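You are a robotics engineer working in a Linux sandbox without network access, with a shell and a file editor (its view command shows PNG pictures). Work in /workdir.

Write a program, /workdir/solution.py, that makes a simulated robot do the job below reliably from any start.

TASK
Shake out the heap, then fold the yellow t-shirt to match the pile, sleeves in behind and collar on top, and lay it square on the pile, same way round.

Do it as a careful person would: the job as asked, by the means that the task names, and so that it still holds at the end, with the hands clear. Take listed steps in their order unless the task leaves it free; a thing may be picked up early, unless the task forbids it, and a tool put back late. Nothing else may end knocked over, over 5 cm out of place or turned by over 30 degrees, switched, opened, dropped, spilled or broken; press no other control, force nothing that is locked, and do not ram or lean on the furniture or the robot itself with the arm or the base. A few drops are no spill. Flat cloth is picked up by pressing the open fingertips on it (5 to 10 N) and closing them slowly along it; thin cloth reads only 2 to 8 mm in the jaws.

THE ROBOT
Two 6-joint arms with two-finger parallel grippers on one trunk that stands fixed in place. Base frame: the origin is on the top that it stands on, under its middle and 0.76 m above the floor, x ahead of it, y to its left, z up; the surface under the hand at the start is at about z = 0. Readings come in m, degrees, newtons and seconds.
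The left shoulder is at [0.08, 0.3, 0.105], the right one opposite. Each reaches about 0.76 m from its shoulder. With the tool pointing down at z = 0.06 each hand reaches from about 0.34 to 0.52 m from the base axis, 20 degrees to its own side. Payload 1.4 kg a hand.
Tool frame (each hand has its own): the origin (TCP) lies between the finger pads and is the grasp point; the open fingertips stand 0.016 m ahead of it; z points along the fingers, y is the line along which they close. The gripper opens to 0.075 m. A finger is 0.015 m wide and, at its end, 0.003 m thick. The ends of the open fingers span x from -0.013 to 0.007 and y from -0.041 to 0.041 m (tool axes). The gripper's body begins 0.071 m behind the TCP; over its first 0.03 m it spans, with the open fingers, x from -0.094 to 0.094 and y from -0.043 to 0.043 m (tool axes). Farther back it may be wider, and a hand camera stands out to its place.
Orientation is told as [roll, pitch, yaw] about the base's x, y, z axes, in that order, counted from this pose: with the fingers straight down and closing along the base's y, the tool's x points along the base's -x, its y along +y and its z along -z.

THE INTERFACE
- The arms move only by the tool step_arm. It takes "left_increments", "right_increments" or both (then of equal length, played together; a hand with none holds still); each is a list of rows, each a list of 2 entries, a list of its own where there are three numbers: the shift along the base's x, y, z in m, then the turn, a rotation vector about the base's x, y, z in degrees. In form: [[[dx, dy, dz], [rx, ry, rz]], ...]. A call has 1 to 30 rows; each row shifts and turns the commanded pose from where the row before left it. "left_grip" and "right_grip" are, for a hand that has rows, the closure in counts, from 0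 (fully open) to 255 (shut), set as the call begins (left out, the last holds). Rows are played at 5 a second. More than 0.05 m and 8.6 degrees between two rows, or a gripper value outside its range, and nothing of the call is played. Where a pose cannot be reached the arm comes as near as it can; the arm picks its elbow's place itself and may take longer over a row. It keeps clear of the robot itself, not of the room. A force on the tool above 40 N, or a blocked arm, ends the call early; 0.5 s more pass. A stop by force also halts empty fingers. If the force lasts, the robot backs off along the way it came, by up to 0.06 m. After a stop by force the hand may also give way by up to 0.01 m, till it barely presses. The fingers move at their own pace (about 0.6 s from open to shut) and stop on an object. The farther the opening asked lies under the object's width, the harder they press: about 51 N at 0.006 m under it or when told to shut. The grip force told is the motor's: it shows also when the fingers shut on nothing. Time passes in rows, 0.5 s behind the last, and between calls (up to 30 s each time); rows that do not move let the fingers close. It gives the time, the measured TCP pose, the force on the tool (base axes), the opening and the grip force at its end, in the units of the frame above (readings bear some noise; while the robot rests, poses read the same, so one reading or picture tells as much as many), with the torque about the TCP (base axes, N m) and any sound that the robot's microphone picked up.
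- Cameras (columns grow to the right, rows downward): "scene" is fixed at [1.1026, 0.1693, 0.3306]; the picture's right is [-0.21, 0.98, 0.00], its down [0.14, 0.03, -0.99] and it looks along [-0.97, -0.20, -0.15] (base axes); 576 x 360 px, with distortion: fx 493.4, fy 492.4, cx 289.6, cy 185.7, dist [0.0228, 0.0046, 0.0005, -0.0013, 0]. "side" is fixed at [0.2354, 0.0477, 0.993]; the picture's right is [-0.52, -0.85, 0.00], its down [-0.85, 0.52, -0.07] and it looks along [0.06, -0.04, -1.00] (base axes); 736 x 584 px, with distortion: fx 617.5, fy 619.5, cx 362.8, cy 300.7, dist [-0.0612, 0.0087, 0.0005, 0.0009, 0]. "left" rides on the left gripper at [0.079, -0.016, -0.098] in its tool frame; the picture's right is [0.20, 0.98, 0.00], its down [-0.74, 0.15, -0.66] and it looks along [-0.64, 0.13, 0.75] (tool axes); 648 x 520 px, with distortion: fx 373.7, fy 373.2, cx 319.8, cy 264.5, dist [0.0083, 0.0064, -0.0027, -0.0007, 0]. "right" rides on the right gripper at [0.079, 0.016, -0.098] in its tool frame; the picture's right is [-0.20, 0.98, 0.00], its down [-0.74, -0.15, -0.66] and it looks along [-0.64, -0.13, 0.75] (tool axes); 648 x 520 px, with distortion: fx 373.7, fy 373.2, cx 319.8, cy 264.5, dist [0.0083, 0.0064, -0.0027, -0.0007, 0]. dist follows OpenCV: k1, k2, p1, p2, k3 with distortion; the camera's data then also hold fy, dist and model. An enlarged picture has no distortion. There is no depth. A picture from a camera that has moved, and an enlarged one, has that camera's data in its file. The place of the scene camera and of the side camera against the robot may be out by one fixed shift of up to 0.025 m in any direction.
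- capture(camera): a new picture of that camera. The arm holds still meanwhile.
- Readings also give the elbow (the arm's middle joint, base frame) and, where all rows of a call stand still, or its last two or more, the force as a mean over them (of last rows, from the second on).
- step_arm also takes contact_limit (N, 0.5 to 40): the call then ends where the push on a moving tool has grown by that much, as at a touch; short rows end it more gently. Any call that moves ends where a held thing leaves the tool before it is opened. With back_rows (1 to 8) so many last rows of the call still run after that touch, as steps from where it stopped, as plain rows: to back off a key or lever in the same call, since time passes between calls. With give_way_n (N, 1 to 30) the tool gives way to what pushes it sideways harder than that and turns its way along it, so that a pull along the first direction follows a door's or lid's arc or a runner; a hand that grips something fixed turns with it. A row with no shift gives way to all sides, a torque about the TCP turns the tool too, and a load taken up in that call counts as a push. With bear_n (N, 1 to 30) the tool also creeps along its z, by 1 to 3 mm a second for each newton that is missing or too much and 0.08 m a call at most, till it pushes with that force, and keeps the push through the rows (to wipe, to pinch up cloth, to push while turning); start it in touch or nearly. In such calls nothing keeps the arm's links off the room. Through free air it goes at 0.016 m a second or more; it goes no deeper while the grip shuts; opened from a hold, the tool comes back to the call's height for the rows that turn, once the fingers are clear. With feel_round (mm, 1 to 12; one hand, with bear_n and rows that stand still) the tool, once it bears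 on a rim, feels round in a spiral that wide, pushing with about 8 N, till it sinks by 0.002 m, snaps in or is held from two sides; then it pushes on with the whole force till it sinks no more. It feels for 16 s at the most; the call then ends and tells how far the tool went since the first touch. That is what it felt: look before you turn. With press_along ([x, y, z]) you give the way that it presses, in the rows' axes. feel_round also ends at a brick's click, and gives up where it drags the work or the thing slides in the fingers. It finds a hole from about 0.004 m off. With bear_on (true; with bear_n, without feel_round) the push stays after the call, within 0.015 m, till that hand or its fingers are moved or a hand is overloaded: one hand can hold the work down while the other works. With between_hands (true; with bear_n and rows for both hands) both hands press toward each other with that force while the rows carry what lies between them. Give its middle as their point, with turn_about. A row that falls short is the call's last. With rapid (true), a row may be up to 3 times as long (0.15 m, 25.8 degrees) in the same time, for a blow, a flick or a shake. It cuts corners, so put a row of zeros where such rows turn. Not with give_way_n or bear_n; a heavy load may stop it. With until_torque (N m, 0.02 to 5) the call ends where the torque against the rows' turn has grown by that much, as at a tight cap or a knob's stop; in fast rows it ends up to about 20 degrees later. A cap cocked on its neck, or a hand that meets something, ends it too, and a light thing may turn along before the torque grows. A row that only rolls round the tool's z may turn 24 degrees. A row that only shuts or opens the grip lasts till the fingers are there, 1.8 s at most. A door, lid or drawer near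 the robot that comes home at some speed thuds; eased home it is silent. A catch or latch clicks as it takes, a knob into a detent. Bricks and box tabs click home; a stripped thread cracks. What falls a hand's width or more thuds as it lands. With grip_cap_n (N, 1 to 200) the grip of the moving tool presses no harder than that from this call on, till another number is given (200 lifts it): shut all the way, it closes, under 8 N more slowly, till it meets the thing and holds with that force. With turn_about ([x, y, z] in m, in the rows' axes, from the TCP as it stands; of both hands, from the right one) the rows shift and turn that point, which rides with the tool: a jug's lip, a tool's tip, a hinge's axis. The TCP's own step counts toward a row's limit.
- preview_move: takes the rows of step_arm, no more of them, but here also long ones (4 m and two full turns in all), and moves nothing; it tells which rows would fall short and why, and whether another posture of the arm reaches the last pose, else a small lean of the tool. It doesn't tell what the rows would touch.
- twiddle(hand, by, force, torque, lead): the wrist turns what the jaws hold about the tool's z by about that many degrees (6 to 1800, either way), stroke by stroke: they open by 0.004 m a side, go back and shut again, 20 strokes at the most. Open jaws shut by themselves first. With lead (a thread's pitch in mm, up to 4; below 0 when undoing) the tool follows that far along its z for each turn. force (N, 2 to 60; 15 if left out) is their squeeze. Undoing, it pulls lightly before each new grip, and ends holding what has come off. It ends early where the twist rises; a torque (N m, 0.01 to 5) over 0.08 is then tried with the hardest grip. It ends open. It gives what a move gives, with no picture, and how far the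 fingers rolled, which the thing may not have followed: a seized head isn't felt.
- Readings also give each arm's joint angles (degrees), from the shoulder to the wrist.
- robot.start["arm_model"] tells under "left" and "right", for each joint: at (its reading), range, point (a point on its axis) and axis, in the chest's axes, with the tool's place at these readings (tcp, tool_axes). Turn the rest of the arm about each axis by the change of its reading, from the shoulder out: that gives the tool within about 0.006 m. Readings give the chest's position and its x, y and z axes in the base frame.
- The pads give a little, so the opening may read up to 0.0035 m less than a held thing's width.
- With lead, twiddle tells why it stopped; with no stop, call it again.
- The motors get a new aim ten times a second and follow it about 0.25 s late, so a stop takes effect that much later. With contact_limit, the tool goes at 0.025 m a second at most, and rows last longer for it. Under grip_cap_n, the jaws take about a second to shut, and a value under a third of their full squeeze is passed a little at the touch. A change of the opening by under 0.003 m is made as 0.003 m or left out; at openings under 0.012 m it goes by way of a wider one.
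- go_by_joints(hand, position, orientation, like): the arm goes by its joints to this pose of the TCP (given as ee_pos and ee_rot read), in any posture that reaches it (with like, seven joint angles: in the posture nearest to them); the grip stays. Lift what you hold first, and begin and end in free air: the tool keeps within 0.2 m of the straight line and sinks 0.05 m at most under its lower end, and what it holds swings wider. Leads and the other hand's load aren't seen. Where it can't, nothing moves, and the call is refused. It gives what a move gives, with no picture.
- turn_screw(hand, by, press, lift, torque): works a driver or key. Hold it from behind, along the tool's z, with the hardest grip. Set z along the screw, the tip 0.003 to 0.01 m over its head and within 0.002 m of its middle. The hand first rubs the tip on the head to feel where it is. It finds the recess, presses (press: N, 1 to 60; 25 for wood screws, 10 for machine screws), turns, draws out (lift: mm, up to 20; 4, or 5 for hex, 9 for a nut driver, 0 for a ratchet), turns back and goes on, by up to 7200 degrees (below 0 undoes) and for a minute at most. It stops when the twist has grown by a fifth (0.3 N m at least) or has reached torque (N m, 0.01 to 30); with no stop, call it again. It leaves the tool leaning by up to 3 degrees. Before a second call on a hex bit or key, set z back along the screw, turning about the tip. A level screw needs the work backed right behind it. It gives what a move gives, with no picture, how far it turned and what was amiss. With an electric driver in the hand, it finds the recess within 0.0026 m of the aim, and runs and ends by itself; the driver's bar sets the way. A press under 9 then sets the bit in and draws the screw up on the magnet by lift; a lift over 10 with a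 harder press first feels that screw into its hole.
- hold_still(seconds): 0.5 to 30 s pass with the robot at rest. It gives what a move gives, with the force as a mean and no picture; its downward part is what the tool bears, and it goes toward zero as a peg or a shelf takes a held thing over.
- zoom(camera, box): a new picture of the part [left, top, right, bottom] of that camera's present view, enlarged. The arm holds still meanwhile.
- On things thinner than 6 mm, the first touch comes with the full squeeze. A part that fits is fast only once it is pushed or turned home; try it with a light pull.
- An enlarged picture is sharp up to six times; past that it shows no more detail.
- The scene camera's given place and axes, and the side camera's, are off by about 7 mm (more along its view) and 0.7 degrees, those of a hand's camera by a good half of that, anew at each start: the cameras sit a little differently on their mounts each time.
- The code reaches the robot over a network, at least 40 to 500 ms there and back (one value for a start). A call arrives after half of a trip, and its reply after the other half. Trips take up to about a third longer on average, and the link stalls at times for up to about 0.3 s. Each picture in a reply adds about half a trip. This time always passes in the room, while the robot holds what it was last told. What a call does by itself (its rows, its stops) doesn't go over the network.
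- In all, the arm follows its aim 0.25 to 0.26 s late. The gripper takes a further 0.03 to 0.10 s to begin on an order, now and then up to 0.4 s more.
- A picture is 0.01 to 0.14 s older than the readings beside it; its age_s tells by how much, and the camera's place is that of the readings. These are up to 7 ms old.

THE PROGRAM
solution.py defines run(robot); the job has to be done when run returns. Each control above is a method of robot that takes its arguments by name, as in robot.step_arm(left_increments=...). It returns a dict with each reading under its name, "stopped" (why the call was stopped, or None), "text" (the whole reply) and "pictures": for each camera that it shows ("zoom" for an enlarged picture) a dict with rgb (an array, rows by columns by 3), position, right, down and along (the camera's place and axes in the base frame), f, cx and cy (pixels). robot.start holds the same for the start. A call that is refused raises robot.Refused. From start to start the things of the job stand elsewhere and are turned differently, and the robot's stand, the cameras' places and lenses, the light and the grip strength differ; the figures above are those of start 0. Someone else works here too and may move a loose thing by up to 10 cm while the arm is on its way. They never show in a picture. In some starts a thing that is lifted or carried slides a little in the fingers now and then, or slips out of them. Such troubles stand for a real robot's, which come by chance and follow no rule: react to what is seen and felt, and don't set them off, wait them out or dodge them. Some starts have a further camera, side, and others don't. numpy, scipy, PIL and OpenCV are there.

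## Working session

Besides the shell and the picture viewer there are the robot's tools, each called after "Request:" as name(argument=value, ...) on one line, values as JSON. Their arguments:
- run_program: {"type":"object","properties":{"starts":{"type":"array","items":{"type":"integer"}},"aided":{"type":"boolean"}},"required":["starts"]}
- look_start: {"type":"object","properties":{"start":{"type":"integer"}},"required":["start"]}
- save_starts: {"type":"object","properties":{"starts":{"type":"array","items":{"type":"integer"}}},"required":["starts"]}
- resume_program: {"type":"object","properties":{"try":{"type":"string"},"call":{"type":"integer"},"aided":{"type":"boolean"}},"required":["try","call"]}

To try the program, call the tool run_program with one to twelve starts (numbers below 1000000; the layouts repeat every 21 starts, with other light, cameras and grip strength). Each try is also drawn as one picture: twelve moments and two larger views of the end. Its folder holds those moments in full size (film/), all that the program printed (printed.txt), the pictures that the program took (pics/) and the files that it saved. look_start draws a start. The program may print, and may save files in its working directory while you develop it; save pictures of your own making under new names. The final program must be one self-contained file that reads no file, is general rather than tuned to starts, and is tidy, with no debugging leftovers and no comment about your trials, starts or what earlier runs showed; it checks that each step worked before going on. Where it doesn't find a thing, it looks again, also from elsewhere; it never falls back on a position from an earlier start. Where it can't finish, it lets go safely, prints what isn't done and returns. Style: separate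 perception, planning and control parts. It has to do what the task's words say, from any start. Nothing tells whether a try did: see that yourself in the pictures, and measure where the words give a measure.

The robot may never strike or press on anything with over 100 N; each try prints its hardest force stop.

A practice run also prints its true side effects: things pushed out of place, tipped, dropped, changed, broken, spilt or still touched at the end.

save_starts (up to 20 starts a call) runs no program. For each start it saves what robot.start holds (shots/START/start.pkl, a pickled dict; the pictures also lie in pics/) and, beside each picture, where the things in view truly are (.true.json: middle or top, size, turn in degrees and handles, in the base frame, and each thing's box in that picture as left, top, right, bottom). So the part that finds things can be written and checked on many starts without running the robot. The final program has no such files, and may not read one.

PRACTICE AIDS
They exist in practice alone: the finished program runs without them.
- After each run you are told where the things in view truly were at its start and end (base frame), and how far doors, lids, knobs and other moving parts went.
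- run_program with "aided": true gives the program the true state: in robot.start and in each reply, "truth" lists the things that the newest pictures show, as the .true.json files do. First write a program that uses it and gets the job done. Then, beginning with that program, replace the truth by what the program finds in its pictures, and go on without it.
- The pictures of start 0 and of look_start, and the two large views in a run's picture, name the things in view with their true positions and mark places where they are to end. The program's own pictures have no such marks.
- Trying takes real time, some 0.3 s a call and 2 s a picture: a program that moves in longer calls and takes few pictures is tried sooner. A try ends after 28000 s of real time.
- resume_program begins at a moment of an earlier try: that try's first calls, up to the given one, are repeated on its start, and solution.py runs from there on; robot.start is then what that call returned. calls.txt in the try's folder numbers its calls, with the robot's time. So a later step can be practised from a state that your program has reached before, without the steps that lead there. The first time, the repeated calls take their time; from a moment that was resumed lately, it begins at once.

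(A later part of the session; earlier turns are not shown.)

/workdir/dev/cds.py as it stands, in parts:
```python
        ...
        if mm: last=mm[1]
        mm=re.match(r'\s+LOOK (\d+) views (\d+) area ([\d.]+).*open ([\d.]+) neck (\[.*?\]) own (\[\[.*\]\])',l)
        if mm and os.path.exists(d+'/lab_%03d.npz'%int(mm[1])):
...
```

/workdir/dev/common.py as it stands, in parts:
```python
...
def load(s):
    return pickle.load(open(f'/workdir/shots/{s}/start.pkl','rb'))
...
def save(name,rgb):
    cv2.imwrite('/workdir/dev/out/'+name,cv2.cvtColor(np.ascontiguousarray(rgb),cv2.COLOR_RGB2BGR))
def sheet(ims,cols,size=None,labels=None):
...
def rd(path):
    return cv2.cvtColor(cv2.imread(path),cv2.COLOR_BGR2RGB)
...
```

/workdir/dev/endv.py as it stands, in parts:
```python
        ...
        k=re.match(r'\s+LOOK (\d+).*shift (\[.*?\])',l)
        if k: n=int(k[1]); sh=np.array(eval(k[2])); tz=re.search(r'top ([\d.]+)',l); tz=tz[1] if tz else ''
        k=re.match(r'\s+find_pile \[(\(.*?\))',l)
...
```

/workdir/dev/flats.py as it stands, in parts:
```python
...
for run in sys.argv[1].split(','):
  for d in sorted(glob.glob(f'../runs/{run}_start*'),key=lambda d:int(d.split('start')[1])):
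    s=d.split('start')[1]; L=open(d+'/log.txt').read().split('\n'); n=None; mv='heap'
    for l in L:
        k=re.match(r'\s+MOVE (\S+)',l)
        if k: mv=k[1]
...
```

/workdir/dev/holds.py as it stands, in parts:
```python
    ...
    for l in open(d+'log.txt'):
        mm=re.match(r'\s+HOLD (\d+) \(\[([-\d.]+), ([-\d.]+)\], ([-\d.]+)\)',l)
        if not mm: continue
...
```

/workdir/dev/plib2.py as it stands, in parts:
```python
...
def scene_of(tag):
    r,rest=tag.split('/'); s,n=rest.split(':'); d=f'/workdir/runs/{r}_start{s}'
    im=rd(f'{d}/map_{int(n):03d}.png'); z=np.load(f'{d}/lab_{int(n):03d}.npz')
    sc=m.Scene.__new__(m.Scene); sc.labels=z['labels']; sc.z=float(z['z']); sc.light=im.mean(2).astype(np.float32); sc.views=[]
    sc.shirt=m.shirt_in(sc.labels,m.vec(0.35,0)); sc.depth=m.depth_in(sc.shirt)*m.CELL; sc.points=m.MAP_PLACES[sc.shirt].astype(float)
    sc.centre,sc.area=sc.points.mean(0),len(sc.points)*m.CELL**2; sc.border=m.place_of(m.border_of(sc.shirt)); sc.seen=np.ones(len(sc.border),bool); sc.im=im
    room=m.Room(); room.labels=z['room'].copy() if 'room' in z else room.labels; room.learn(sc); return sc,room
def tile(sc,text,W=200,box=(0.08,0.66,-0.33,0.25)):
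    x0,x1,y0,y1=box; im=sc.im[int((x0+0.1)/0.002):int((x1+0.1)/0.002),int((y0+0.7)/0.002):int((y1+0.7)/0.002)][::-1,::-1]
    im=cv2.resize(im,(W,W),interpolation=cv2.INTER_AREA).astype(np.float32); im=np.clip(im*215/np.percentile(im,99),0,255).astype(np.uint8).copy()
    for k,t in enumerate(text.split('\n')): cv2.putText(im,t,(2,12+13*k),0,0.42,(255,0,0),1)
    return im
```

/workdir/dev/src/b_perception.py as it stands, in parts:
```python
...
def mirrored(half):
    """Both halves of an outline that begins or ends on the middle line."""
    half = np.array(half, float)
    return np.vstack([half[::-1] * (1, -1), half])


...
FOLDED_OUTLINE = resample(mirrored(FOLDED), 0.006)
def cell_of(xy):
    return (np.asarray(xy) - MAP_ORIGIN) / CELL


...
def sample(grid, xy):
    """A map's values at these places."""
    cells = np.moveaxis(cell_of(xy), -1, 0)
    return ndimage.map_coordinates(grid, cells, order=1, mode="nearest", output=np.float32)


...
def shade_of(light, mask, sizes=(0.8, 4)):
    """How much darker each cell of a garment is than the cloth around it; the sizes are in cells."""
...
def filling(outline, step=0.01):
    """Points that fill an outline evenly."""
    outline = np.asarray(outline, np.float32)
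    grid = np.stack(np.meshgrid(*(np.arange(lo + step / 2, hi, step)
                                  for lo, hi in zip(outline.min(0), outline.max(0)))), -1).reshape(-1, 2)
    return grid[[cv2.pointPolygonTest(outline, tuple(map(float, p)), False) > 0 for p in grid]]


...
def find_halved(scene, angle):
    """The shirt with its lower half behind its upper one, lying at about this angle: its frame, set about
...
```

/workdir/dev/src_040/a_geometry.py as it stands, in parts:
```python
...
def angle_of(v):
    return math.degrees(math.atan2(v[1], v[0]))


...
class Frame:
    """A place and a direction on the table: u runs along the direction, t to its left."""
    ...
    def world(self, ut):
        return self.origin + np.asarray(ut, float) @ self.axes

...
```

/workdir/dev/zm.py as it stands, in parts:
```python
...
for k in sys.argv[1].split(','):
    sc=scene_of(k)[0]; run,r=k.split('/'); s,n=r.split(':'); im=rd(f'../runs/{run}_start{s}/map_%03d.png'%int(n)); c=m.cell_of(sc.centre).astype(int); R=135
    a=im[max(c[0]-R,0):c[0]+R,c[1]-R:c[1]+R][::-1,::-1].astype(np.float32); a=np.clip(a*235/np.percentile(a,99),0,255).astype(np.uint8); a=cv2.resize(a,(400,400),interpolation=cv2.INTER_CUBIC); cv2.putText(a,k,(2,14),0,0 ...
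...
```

View /workdir/runs/040_start2/film.png

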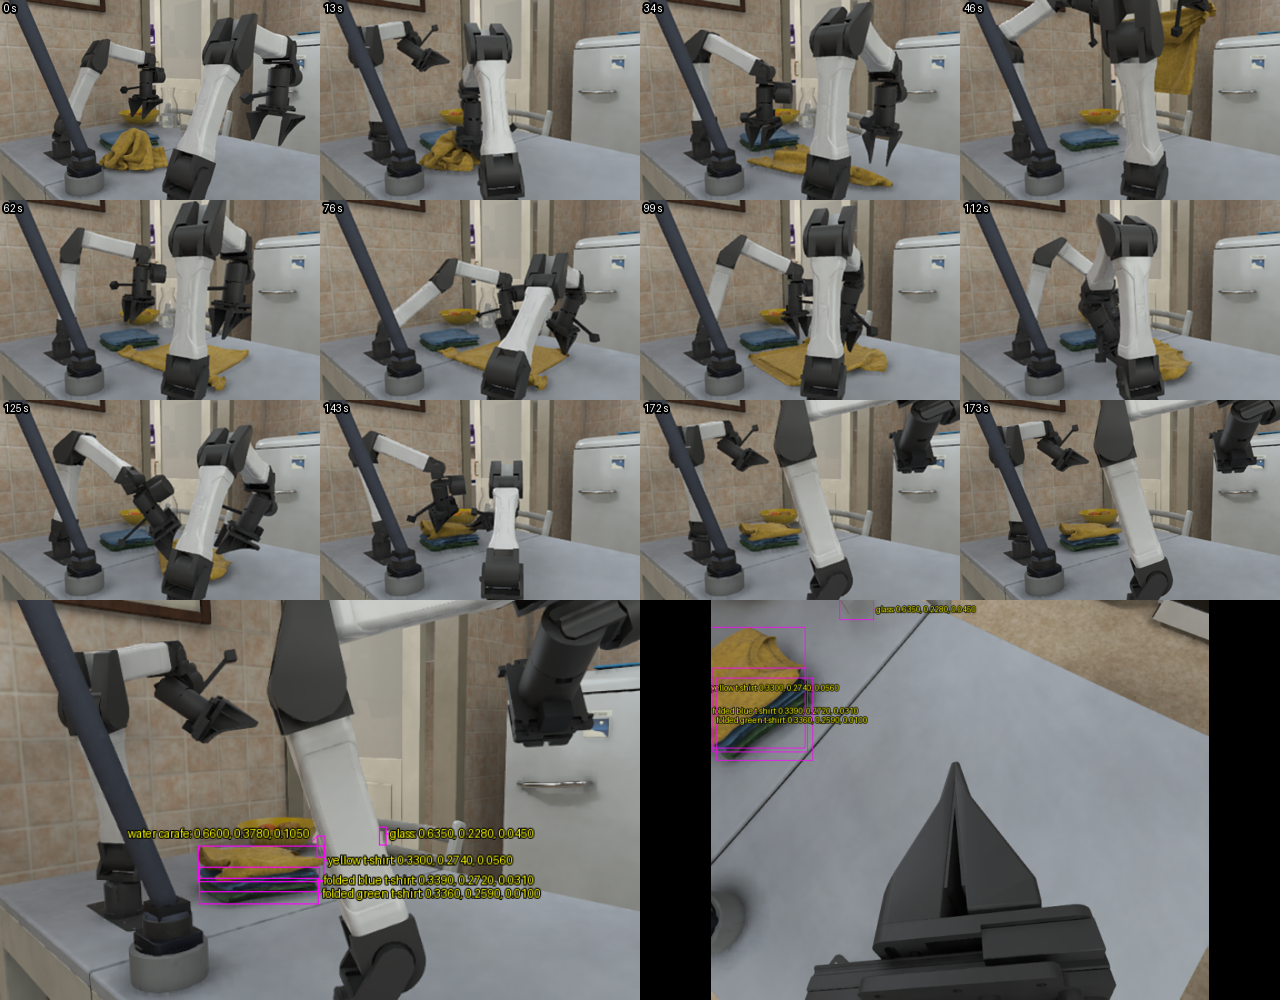

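```bash
cd /workdir/dev; cat > ends.py <<'EOF'
"""ends.py RUN STARTS W: the halved shirt in its own frame and the state after each wrap in the pile's frame (truth in green)"""
import sys,glob,re
from plib2 import *
run=sys.argv[1]; W=int(sys.argv[3]); ims=[]
starts=sys.argv[2].split(',') if sys.argv[2]!='all' else sorted([d.split('start')[1] for d in glob.glob(f'../runs/{run}_start*')],key=int)
def crop(d,n,F,R,text):
    g=(np.arange(W)+0.5)/W*2*R-R; T,U=np.meshgrid(g,g); c=m.cell_of(F.world(np.dstack([U+0.1115,T]))).astype(np.float32)
    im=cv2.remap(rd(d+'map_%03d.png'%n),c[...,1],c[...,0],cv2.INTER_CUBIC).astype(np.float32); im=np.clip(im*230/np.percentile(im,99),0,255).astype(np.uint8).copy()
    cv2.polylines(im,[np.round((m.FOLDED_OUTLINE[:,::-1]-(0,0.1115)+R)/2/R*W).astype(np.int32)],True,(255,0,0),1); cv2.putText(im,text,(2,12),0,0.45,(0,0,255),1); return im
for s in starts:
    d=f'../runs/{run}_start{s}/'; last=''; n=0; pile=None
    for l in open(d+'log.txt'):
        mm=re.match(r'\s+MOVE (\S+)',l)
        if mm: last=mm[1]
        mm=re.match(r'\s+HOLD (\d+) \(\[([-\d.]+), ([-\d.]+)\], ([-\d.]+)\)',l)
        if mm: pile=m.Frame((float(mm[2]),float(mm[3])),float(mm[4]))
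        mm=re.match(r'\s+find_halved \[\(\[([-\d.]+),([-\d.]+)\],([-\d.]+)\)',l)
        if mm and 'nohalf' not in sys.argv: ims.append(crop(d,n,m.Frame((float(mm[1]),float(mm[2])),float(mm[3])),0.23,f'{s}:{n} halved'))
        mm=re.match(r'\s+LOOK (\d+)',l)
        if mm:
            n=int(mm[1]); top=re.search(r'top ([\d.]+)',l)
            if last=='wrap' and pile: ims.append(crop(d,n,pile,0.17,f'{s}:{n} top {top and top[1]}')); last=''
save('m.png',sheet(ims,1600//W))
EOF
python3 ends.py 040 2,5,6,9,10,17,29,35 265
```

```text
(no output)
```

View /workdir/dev/out/m.png

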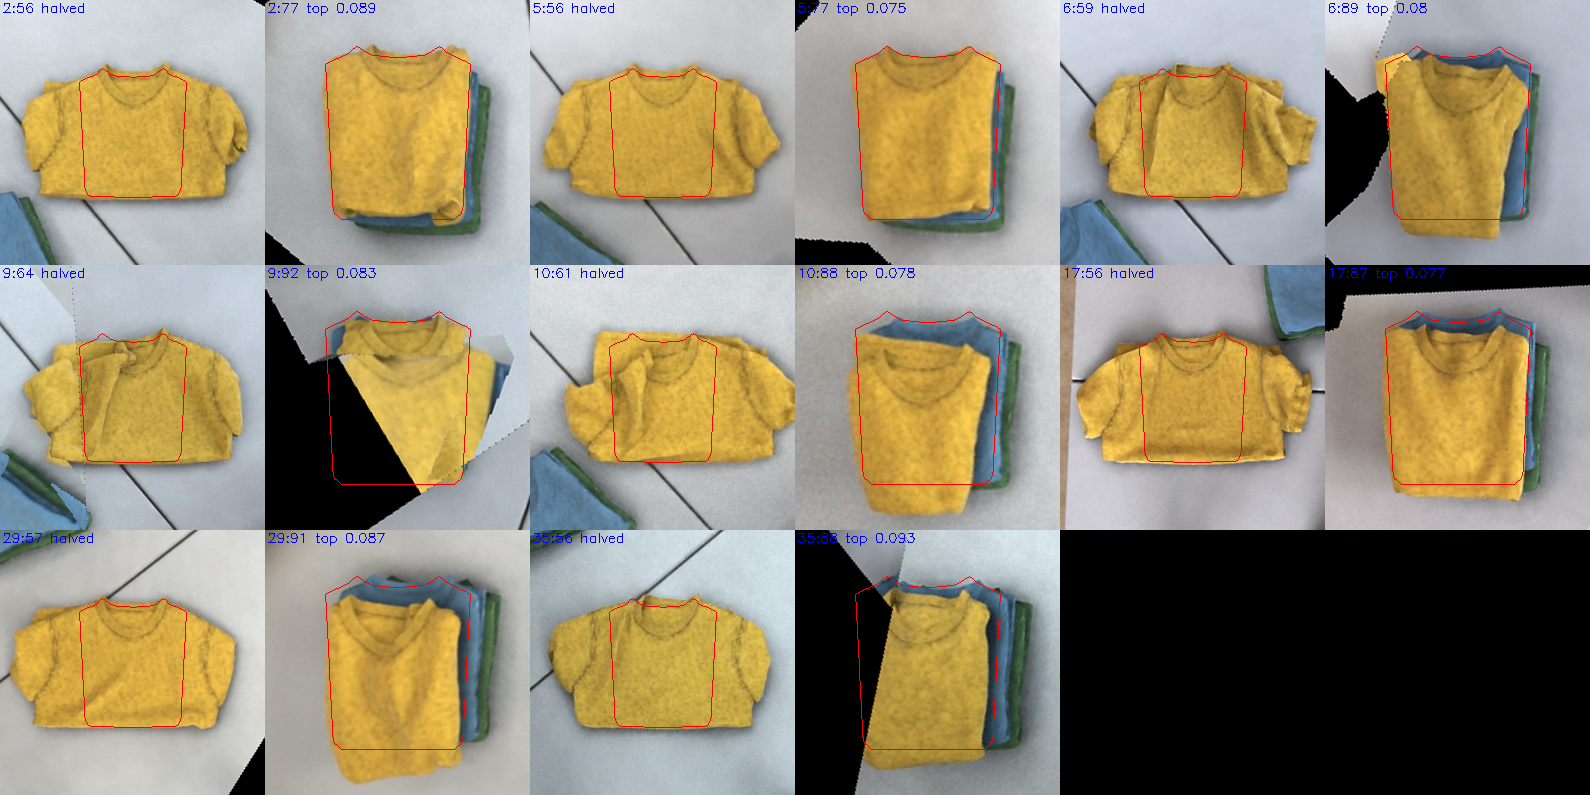

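```bash
cd /workdir/dev; python3 - <<'EOF'
from plib2 import *
import glob
ims=[]
for s,a,b in ((6,46,59),(9,49,64),(10,43,61),(2,43,56)):
    d=f'../runs/040_start{s}/'
    ims.append(tile(scene_of(f'040/{s}:{a}')[0],f'{s}:{a}',300,(0.08,0.68,-0.3,0.3)))
    fs=[f for f in sorted(glob.glob(d+'pics/*scene*.png')) if a<int(f.split('/')[-1][:3])<b]
    for f in fs[:3]:
        im=rd(f); ims.append(cv2.resize(im[:,60:500] if s!=6 else im[:,80:520],(300,300)))
    ims+=[np.zeros((300,300,3),np.uint8)]*(3-len(fs[:3]))
    ims.append(tile(scene_of(f'040/{s}:{b}')[0],f'{s}:{b}',300,(0.08,0.68,-0.3,0.3)))
save('m.png',sheet(ims,5))
EOF
for s in 6 9 10 2; do grep -E "MOVE halve" ../runs/040_start$s/log.txt | cut -c1-250; awk '/MOVE halve/{f=1} /find_halved/{f=0} f' ../runs/040_start$s/log.txt | grep -E "offset_seen|carry|ALOFT" | cut -c1-200; done
```

```text
    MOVE halve   cpu 0.9 {'l': [[0.34,0.11,0.0,87.47,-14.39,-0.0],[0.36,0.14,0.01,46.7,-5.34,-14.8]],'r': [[0.33,-0.12,0.0,87.47,11.96,0.0],[0.22,-0.03,0.01,54.26,19.13,-25.16]]}
    offset_seen [[0.002,-0.01],0.0007]
    offset_seen [[0.004,0.006],0.0023]
[54] carry   t=119.7 w=1313 |l15 [0.561,-0.029,0.217] [-48,3,52] F[-10,5,-6] g0.002 |r15 [0.424,-0.198,0.217] [-15,-26,54] F[-1,0,0] g0.0034  
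[55] carry   t=120.7 w=1320 |l1 [0.57,-0.042,0.24] [-52,4,49] F[-11,6,-6] g0.002 |r1 [0.428,-0.201,0.239] [-17,-28,54] F[-6,-2,-7] g0.0034  
[56] carry   t=124.3 w=1351 |l14 [0.367,0.135,0.023] [-16,5,46] F[7,0,-1] g0.002 |r14 [0.224,-0.023,0.018] [-25,-20,54] F[1,-2,1] g0.0034  
    MOVE halve   cpu 1.2 {'l': [[0.35,0.1,0.0,86.36,-14.36,-0.01],[0.36,0.14,0.01,46.68,-5.36,-14.84]],'r': [[0.34,-0.12,0.0,86.36,11.95,0.0],[0.22,-0.03,0.01,54.31,19.13,-25.21]]}
    offset_seen [[0.0,-0.002],0.001]
    offset_seen [[0.008,0.0],0.002]
[57] carry   t=120.1 w=1169 |l15 [0.563,-0.024,0.214] [-49,4,52] F[-7,4,-4] g0.003 |r15 [0.428,-0.202,0.219] [-15,-26,54] F[3,2,2] g0.0027  
[58] carry   t=121.2 w=1178 |l1 [0.571,-0.032,0.235] [-52,4,49] F[-10,4,-7] g0.003 |r1 [0.432,-0.204,0.239] [-17,-28,54] F[-6,-2,-7] g0.0027  
[59] carry   t=124.8 w=1211 |l14 [0.363,0.139,0.011] [-16,6,46] F[2,0,-1] g0.0029 |r14 [0.229,-0.028,0.017] [-26,-20,54] F[1,-1,2] g0.0027  
    MOVE halve   cpu 1.1 {'l': [[0.37,0.09,0.0,80.57,-14.31,0.0],[0.36,0.11,0.01,46.3,-5.12,-15.31]],'r': [[0.33,-0.13,0.0,80.56,12.11,0.0],[0.22,-0.06,0.01,54.51,19.17,-25.21]]}
    offset_seen [[0.0,0.0],0.0009]
    offset_seen [[-0.004,0.002],0.0015]
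[56] carry   t=104.8 w=1233 |l15 [0.547,-0.048,0.213] [-51,4,52] F[6,-4,3] g0.0029 |r15 [0.416,-0.229,0.219] [-16,-24,55] F[5,2,4] g0.0022  
[57] carry   t=105.6 w=1241 |l1 [0.569,-0.063,0.237] [-57,5,48] F[-11,4,-6] g0.0029 |r1 [0.422,-0.231,0.24] [-18,-26,54] F[-3,0,-3] g0.0022  
[58] carry   t=109.0 w=1279 |l14 [0.367,0.112,0.019] [-17,6,46] F[7,-4,-1] g0.0029 |r14 [0.217,-0.054,0.015] [-25,-19,54] F[2,-1,2] g0.0022  
    MOVE halve   cpu 1.2 {'l': [[0.37,0.09,0.0,80.11,-6.91,0.0],[0.36,0.1,0.01,46.29,-5.32,-14.99]],'r': [[0.33,-0.13,0.0,81.79,19.18,0.01],[0.22,-0.07,0.01,54.48,19.09,-25.16]]}
    offset_seen [[-0.004,-0.008],0.0012]
    offset_seen [[-0.002,0.012],0.0017]
[51] carry   t=108.1 w=1214 |l15 [0.558,-0.07,0.219] [-54,6,50] F[5,-4,1] g0.002 |r15 [0.415,-0.234,0.221] [-16,-24,54] F[2,1,3] g0.002  
[52] carry   t=109.0 w=1224 |l1 [0.566,-0.079,0.239] [-57,5,48] F[-6,3,-4] g0.002 |r1 [0.421,-0.236,0.242] [-19,-26,54] F[-3,-1,-4] g0.002  
[53] carry   t=112.4 w=1272 |l14 [0.359,0.095,0.015] [-16,6,46] F[-4,1,-1] g0.002 |r14 [0.216,-0.061,0.015] [-25,-19,54] F[1,-1,2] g0.002  
```

View /workdir/dev/out/m.png

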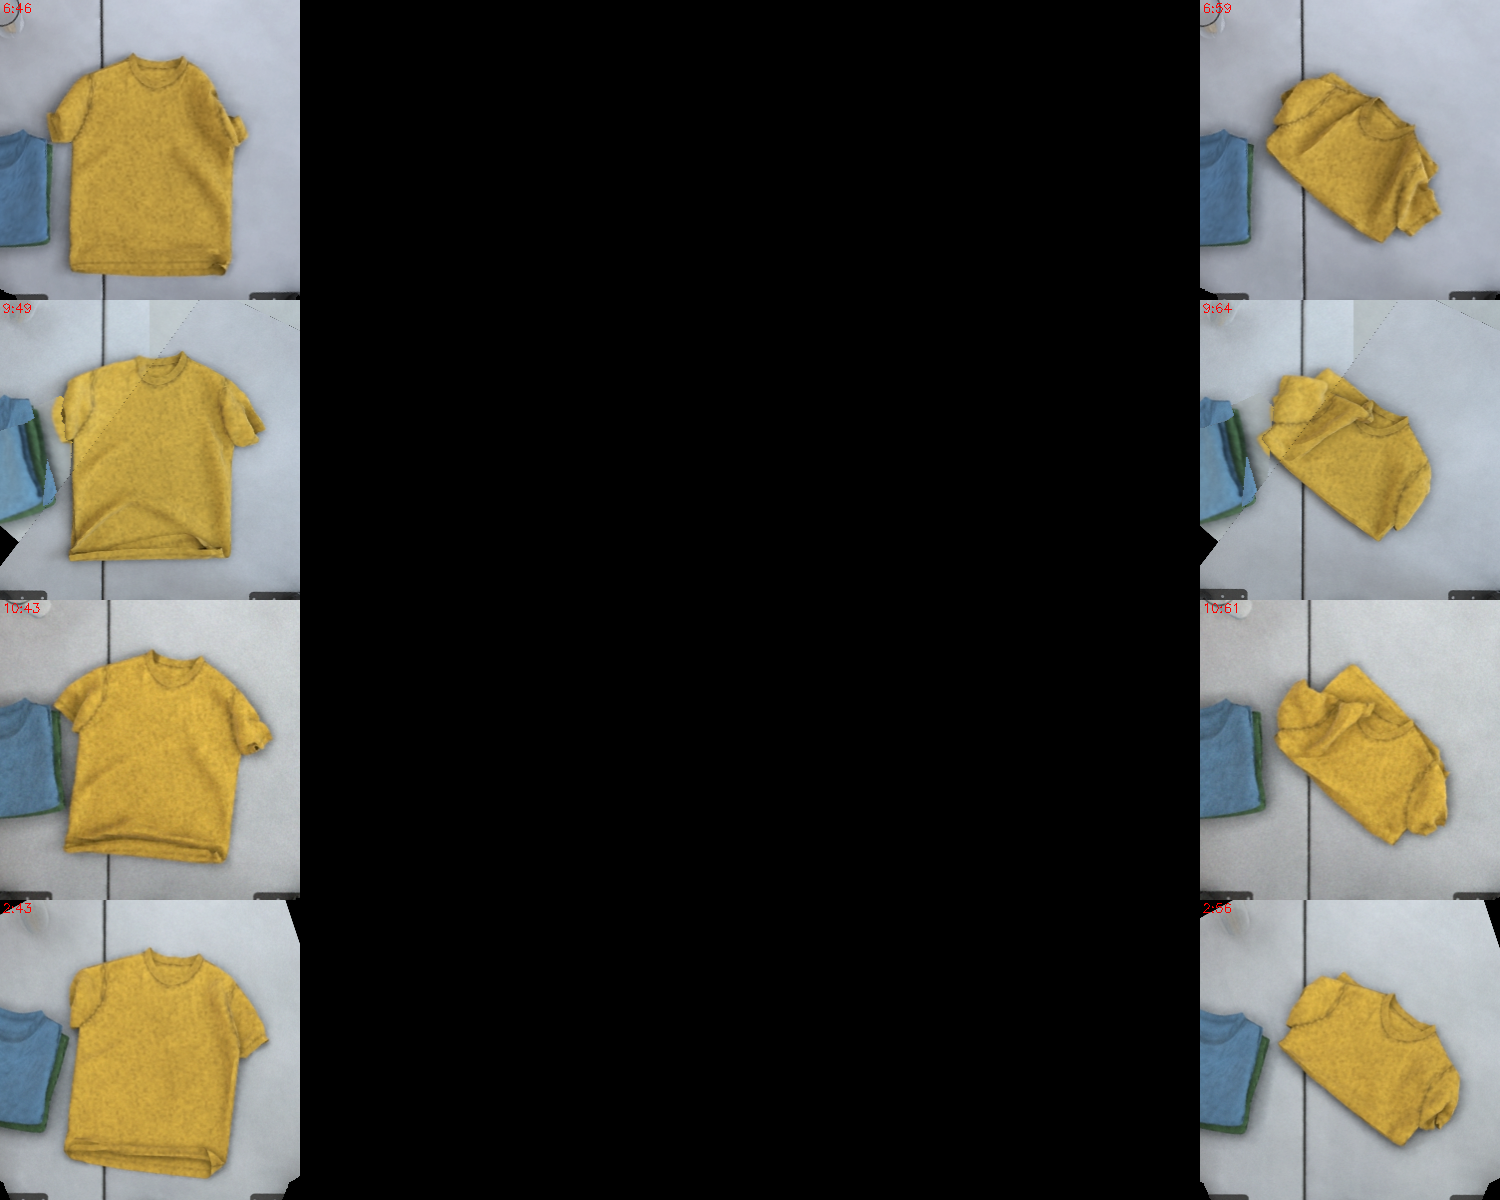

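```bash
cd /workdir/dev; python3 - <<'EOF'
from plib2 import *
import pickle
D=[o for o in pickle.load(open('cds.pkl','rb')) if o['move']=='halve' and o['tag'][:3]>='036']
ims=[]; W=200
for o in D:
    sc,room=scene_of(o['tag']); a=m.angle_of(sc.centre-o['neck'][:2])
    try: h=m.find_halved(sc,a)
    except Exception as e: continue
    F=h.frame; R=0.22; g=(np.arange(W)+0.5)/W*2*R-R; g2=(np.arange(130)+0.5)/W*2*R-0.14; T,U=np.meshgrid(g,g2); c=m.cell_of(F.world(np.dstack([U+0.1115,T]))).astype(np.float32)
    im=cv2.remap(sc.im,c[...,1],c[...,0],cv2.INTER_CUBIC).astype(np.float32); im=np.clip(im*230/np.percentile(im,99),0,255).astype(np.uint8).copy()
    wr=m.shade_of(sc.light,sc.shirt,(1.5,6)); chest=m.filling(m.mirrored([(0.075,0.1),(0.2,0.1)]),0.004); r=np.percentile(np.abs(m.sample(wr,F.world(chest))),97)
    cv2.putText(im,f"{o['tag']} {round(F.angle)%360} r{r:.2f}",(2,11),0,0.4,(0,0,255),1); cv2.putText(im,f"{h.flanks[0]:.3f} {h.flanks[1]:.3f} L{h.length:.3f}",(2,126),0,0.4,(0,0,255),1); ims.append(im)
save('m.png',sheet(ims,8))
EOF
rm -f log.txt; grep -n "HALVING\b.*=\|WAIST, " src_036/c_planning.py src_039/c_planning.py
```

```text
src_039/c_planning.py:26:WAIST, WAIST_HALF = 0.224, 0.112
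src_039/c_planning.py:27:HALVING = ((-0.02, 0.24, 5), (-0.005, 0.205, 10), (0.07, 0.16, 15), (0.15, 0.08, 20), (0.195, 0.035, 25), (0.212, 0.014, 25))
```

View /workdir/dev/out/m.png

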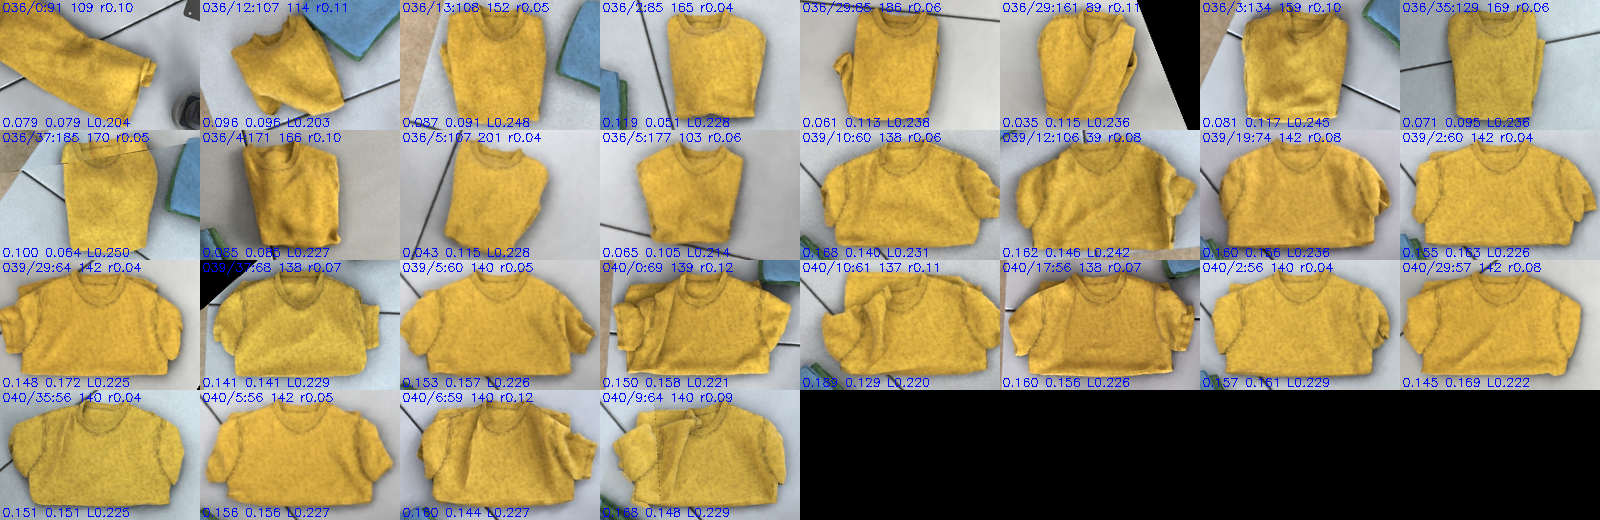

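```bash
cd /workdir/dev; wc -l src/*.py; cat src/a_geometry.py
```

```text
  225 src/a_geometry.py
  643 src/b_perception.py
  449 src/c_planning.py
  245 src/d_control.py
  163 src/e_job.py
   93 src/z_hooks.py
 1818 total
"""Shake out a heaped t-shirt, fold it like those on the pile and lay it on the pile.

The parts, in order: geometry, the arms' model, perception, planning, control and the job.
Lengths are in metres and angles in degrees, in the base frame unless told otherwise.
"""
import itertools
import math
from collections import namedtuple

import cv2
import numpy as np
from scipy import ndimage, optimize
from scipy.spatial.transform import Rotation


# ======================================================================================
# Geometry
# ======================================================================================

def vec(*values):
    return np.array(values, float)


def unit(angle):
    return vec(math.cos(math.radians(angle)), math.sin(math.radians(angle)))


def angle_of(v):
    return math.degrees(math.atan2(v[1], v[0]))


def wrap(angle):
    return (angle + 180.0) % 360.0 - 180.0


def at(xy, z):
    return vec(xy[0], xy[1], z)


def norm(v):
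    return np.linalg.norm(v, axis=-1)


def about(axis, angle):
    """Rotation matrices about x, y or z (0, 1, 2), one for each angle."""
    a = np.radians(np.asarray(angle, float))
    i, j = (axis + 1) % 3, (axis + 2) % 3
    m = np.zeros(a.shape + (3, 3))
    m[..., axis, axis] = 1
    m[..., i, i] = m[..., j, j] = np.cos(a)
    m[..., j, i] = np.sin(a)
    m[..., i, j] = -np.sin(a)
    return m


def resample(points, step):
    """Evenly spaced points along a polyline."""
    points = np.asarray(points, float)
    run_length = np.r_[0, np.cumsum(norm(np.diff(points, axis=0)))]
    s = np.linspace(0, run_length[-1], max(2, int(run_length[-1] / step) + 1))
    return np.stack([np.interp(s, run_length, c) for c in points.T], -1)


class Frame:
    """A place and a direction on the table: u runs along the direction, t to its left."""

    def __init__(self, origin, angle):
        self.origin, self.angle = np.asarray(origin, float), float(angle)
        self.axes = np.stack([unit(angle), unit(angle + 90)])

    def world(self, ut):
        return self.origin + np.asarray(ut, float) @ self.axes

    def local(self, xy):
        return (np.asarray(xy, float) - self.origin) @ self.axes.T

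    def ahead(self, u):
        return Frame(self.world((u, 0)), self.angle)


# ======================================================================================
# The arms' model
# ======================================================================================

HANDS = ("left", "right")
SIDE, OTHER_HAND = {"left": 1, "right": -1}, {"left": "right", "right": "left"}
BASE = {hand: vec(0.06, 0.3 * SIDE[hand]) for hand in HANDS}
POST = vec(-0.04, 0)
DOWN = np.diag([-1.0, 1.0, -1.0])
TIP = vec(-0.003, 0, 0.016)                 # the fingertips, from the TCP (tool axes)
CAMERA, CAMERA_SLANT = vec(0.082, 0, -0.114), 40     # from the fingertips; its lean toward them
WRIST_TO_TIP = vec(0.041, 0, 0.1823)
SHOULDER, UPPER_ARM, FOREARM, WRIST_LINK, ELBOW_BEND = (0.02, 0.105), 0.264, 0.2522, 0.074, 13.75
FULL_REACH = 0.71
JOINT_LIMITS = np.array([[-140, 140], [-80, 118], [24, 170], [-88, 88], [-88, 88], [-118, 118]])
LOOK_JOINTS = {"left": vec(34, -16, 92, 82, -53, -112), "right": vec(-34, -16, 92, 82, 53, 112)}

# Balls (x, y, z, radius) that stand for the upper arm, the forearm, the wrist and the gripper.
ARM_BALLS = (
    [(-0.15, 0, 0, 0.036), (-0.1, 0, 0, 0.036), (-0.05, 0, 0, 0.036), (0, 0.038, 0, 0.038), (0, -0.038, 0, 0.038)],
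    [(-0.2, 0.035, 0.04, 0.03), (-0.2, -0.035, 0.04, 0.03), (-0.155, 0, 0.04, 0.034), (-0.11, 0, 0.038, 0.036),
     (-0.06, 0, 0.012, 0.032), (-0.005, 0.035, 0, 0.022), (-0.005, -0.035, 0, 0.022)],
    [(-0.025, 0, 0.076, 0.026), (0.015, 0, 0.09, 0.019), (0, 0, 0.035, 0.024)],
    [(-0.041, 0, -0.158, 0.025), (-0.041, 0, -0.117, 0.025), (-0.1, 0, -0.104, 0.015), (-0.01, 0.042, -0.092, 0.013),
     (-0.01, -0.042, -0.092, 0.013), (-0.045, 0.022, -0.048, 0.01), (-0.045, -0.022, -0.048, 0.01),
     (0, 0.02, -0.01, 0.012), (0, -0.02, -0.01, 0.012), (0.04, 0, -0.11, 0.012), (0.086, 0, -0.117, 0.02)])
BALL_RADII = np.array([ball[3] for part in ARM_BALLS for ball in part])

Pose = namedtuple("Pose", "tip rot")


def attitude(heading, tilt=0.0, roll=0.0):
    """The tool's axes. The fingers close across the heading; tilt leans them along it."""
    return about(2, heading) @ about(1, -np.asarray(tilt)) @ about(0, roll) @ DOWN


def bearing(hand, point):
    return angle_of(point[:2] - BASE[hand])


def joints_for(hand, tip, rot):
    """Joint angles for one pose or an array of them, and how far they are from their limits."""
    wrist = tip - rot @ WRIST_TO_TIP
    dx, dy = wrist[..., 0] - BASE[hand][0], wrist[..., 1] - BASE[hand][1]
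    swing, radius = np.degrees(np.arctan2(dy, dx)), np.hypot(dx, dy)
    local = about(2, -swing) @ rot
    yaw = np.degrees(np.arcsin(np.clip(local[..., 1, 2], -1, 1)))
    pitch = np.arctan2(-local[..., 2, 2], local[..., 0, 2])
    rest = about(2, -yaw) @ about(1, -np.degrees(pitch)) @ local
    roll = np.degrees(np.arctan2(rest[..., 2, 1], rest[..., 1, 1]))
    out = radius - WRIST_LINK * np.cos(pitch) - SHOULDER[0]
    up = wrist[..., 2] + WRIST_LINK * np.sin(pitch) - SHOULDER[1]
    cosine = (out ** 2 + up ** 2 - UPPER_ARM ** 2 - FOREARM ** 2) / (2 * UPPER_ARM * FOREARM)
    bend = np.arccos(np.clip(cosine, -1, 1))
    shoulder = np.degrees(np.arctan2(out, up)
                          - np.arctan2(FOREARM * np.sin(bend), UPPER_ARM + FOREARM * np.cos(bend)))
    elbow = np.degrees(bend) + ELBOW_BEND
    q = np.stack([swing, shoulder, elbow, np.degrees(pitch) + 90 - shoulder - elbow, yaw, roll], -1)
    margin = np.minimum(q - JOINT_LIMITS[:, 0], JOINT_LIMITS[:, 1] - q).min(-1)
    margin = np.where(cosine > 1, -15 - 50 * (cosine - 1), margin)
    outward = tip[..., :2] - BASE[hand]
    wrist_ahead = (dx * outward[..., 0] + dy * outward[..., 1]) / norm(outward)
    return q, np.minimum(margin, 1000 * (wrist_ahead - 0.07))


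def links(hand, q):
    """The places and axes of the elbow's, the forearm's and the wrist's far ends, and the tool's pose."""
    swing, shoulder, elbow, flex, yaw, roll = np.moveaxis(q, -1, 0)
    place = at(BASE[hand], 0) + about(2, swing) @ vec(SHOULDER[0], 0, SHOULDER[1])
    frames = []
    for length, pitch in ((UPPER_ARM, shoulder - 90), (FOREARM, shoulder + elbow - ELBOW_BEND - 90),
                          (WRIST_LINK, shoulder + elbow + flex - 90)):
        axes = about(2, swing) @ about(1, pitch)
        place = place + length * axes[..., 0]
        frames.append(Pose(place, axes))
    rot = axes @ about(2, yaw) @ about(0, roll) @ about(1, 90)
    return frames + [Pose(place + rot @ WRIST_TO_TIP, rot)]


def balls(hand, tip, rot):
    """The middles of the balls that stand for an arm, in the order of BALL_RADII."""
    frames = links(hand, joints_for(hand, tip, rot)[0])[:3] + [Pose(tip, rot)]
    return np.concatenate([place[..., None, :] + np.array(part)[:, :3] @ np.swapaxes(axes, -1, -2)
                           for (place, axes), part in zip(frames, ARM_BALLS)], -2)


def clearance(left, right):
    """The gap between the two arms, from their balls."""
    gaps = norm(left[..., :, None, :] - right[..., None, :, :]) - BALL_RADII[:, None] - BALL_RADII
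    return gaps.min((-1, -2))


def from_foot(hand, point):
    return np.hypot(norm(point[..., :2] - BASE[hand]), np.maximum(point[..., 2] - 0.09, 0))


def strain(hand, tip, rot, floor=0.0):
    """Zero for a pose that is well in reach, with the gripper's body clear of the arms' feet,
    of the post between the arms and of what lies under it; else how far the pose is from that."""
    camera = tip + rot @ CAMERA
    body = tip + rot @ vec(-0.02, 0, -0.12)
    lowest = tip[..., 2] - 0.087 * rot[..., 2, 2] - 0.094 * np.abs(rot[..., 2, 0]) - 0.043 * np.abs(rot[..., 2, 1])
    intrusion = np.maximum.reduce([0.125 - from_foot(hand, camera), 0.16 - from_foot(hand, body),
                                   0.1 - from_foot(OTHER_HAND[hand], camera), 0.13 - from_foot(OTHER_HAND[hand], body),
                                   0.085 - norm(camera[..., :2] - POST),
                                   0.13 - norm(body[..., :2] - POST),
                                   floor + 0.004 - lowest])
    return np.maximum(4 - joints_for(hand, tip, rot)[1], 0) + 300 * np.maximum(intrusion, 0)


def leant(hand, tip, rot):
    """The pose, with the tool leant toward or away from the arm's foot by as little as it needs."""
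    if joints_for(hand, tip, rot)[1] >= 4:
        return Pose(tip, rot)
    b = bearing(hand, tip)
    leans = np.arange(-40, 141.0)
    rots = about(2, b) @ about(1, -leans) @ about(2, -b) @ rot
    return Pose(tip, rots[(np.minimum(joints_for(hand, tip, rots)[1], 4) - 0.01 * np.abs(leans)).argmax()])


def highest(hand, place, wished):
    """The wished height, or as much of it as the arm reaches over that place."""
    out = norm(place - BASE[hand]) - SHOULDER[0]
    return min(wished, SHOULDER[1] + math.sqrt(max(FULL_REACH ** 2 - (out + 0.02) ** 2, 0.0)))


def finger_bodies(pose, opening):
    """Points whose convex hulls hold the two fingers and the front of the gripper."""
    sections = ((0.0185, (-0.013, 0.009), 0.005), (-0.05, (-0.022, 0.019), 0.021), (-0.07, (-0.025, 0.021), 0.024))
    parts = [[(x, side * (opening / 2 + y), z) for z, xs, wide in sections for x in xs for y in (-0.002, wide)]
             for side in (1, -1)]
    parts.append([(x, y, z) for x in (-0.02, 0.024) for y in (-0.047, 0.047) for z in (-0.069, -0.085)])
    return [pose.tip + (np.array(part) - TIP) @ pose.rot.T for part in parts]


def arm_bodies(hand, pose):
    """Points whose convex hulls hold an arm's links, its gripper and its camera."""
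    elbow, flex, wrist, _ = (link.tip for link in links(hand, joints_for(hand, *pose)[0]))
    shoulder = at(BASE[hand], SHOULDER[1])
    palm, camera = (pose.tip + pose.rot @ p for p in (vec(0, 0, -0.1), CAMERA))
    ball = np.array([d for d in np.ndindex(3, 3, 3) if d != (1, 1, 1)]) - 1.0
    ball /= norm(ball)[:, None]
    rods = ((shoulder, elbow, 0.06), (elbow, flex, 0.06), (flex, wrist, 0.06), (wrist, palm, 0.065),
            (palm, camera, 0.03))
    return [np.vstack([start + radius * ball, end + radius * ball]) for start, end, radius in rods]
```

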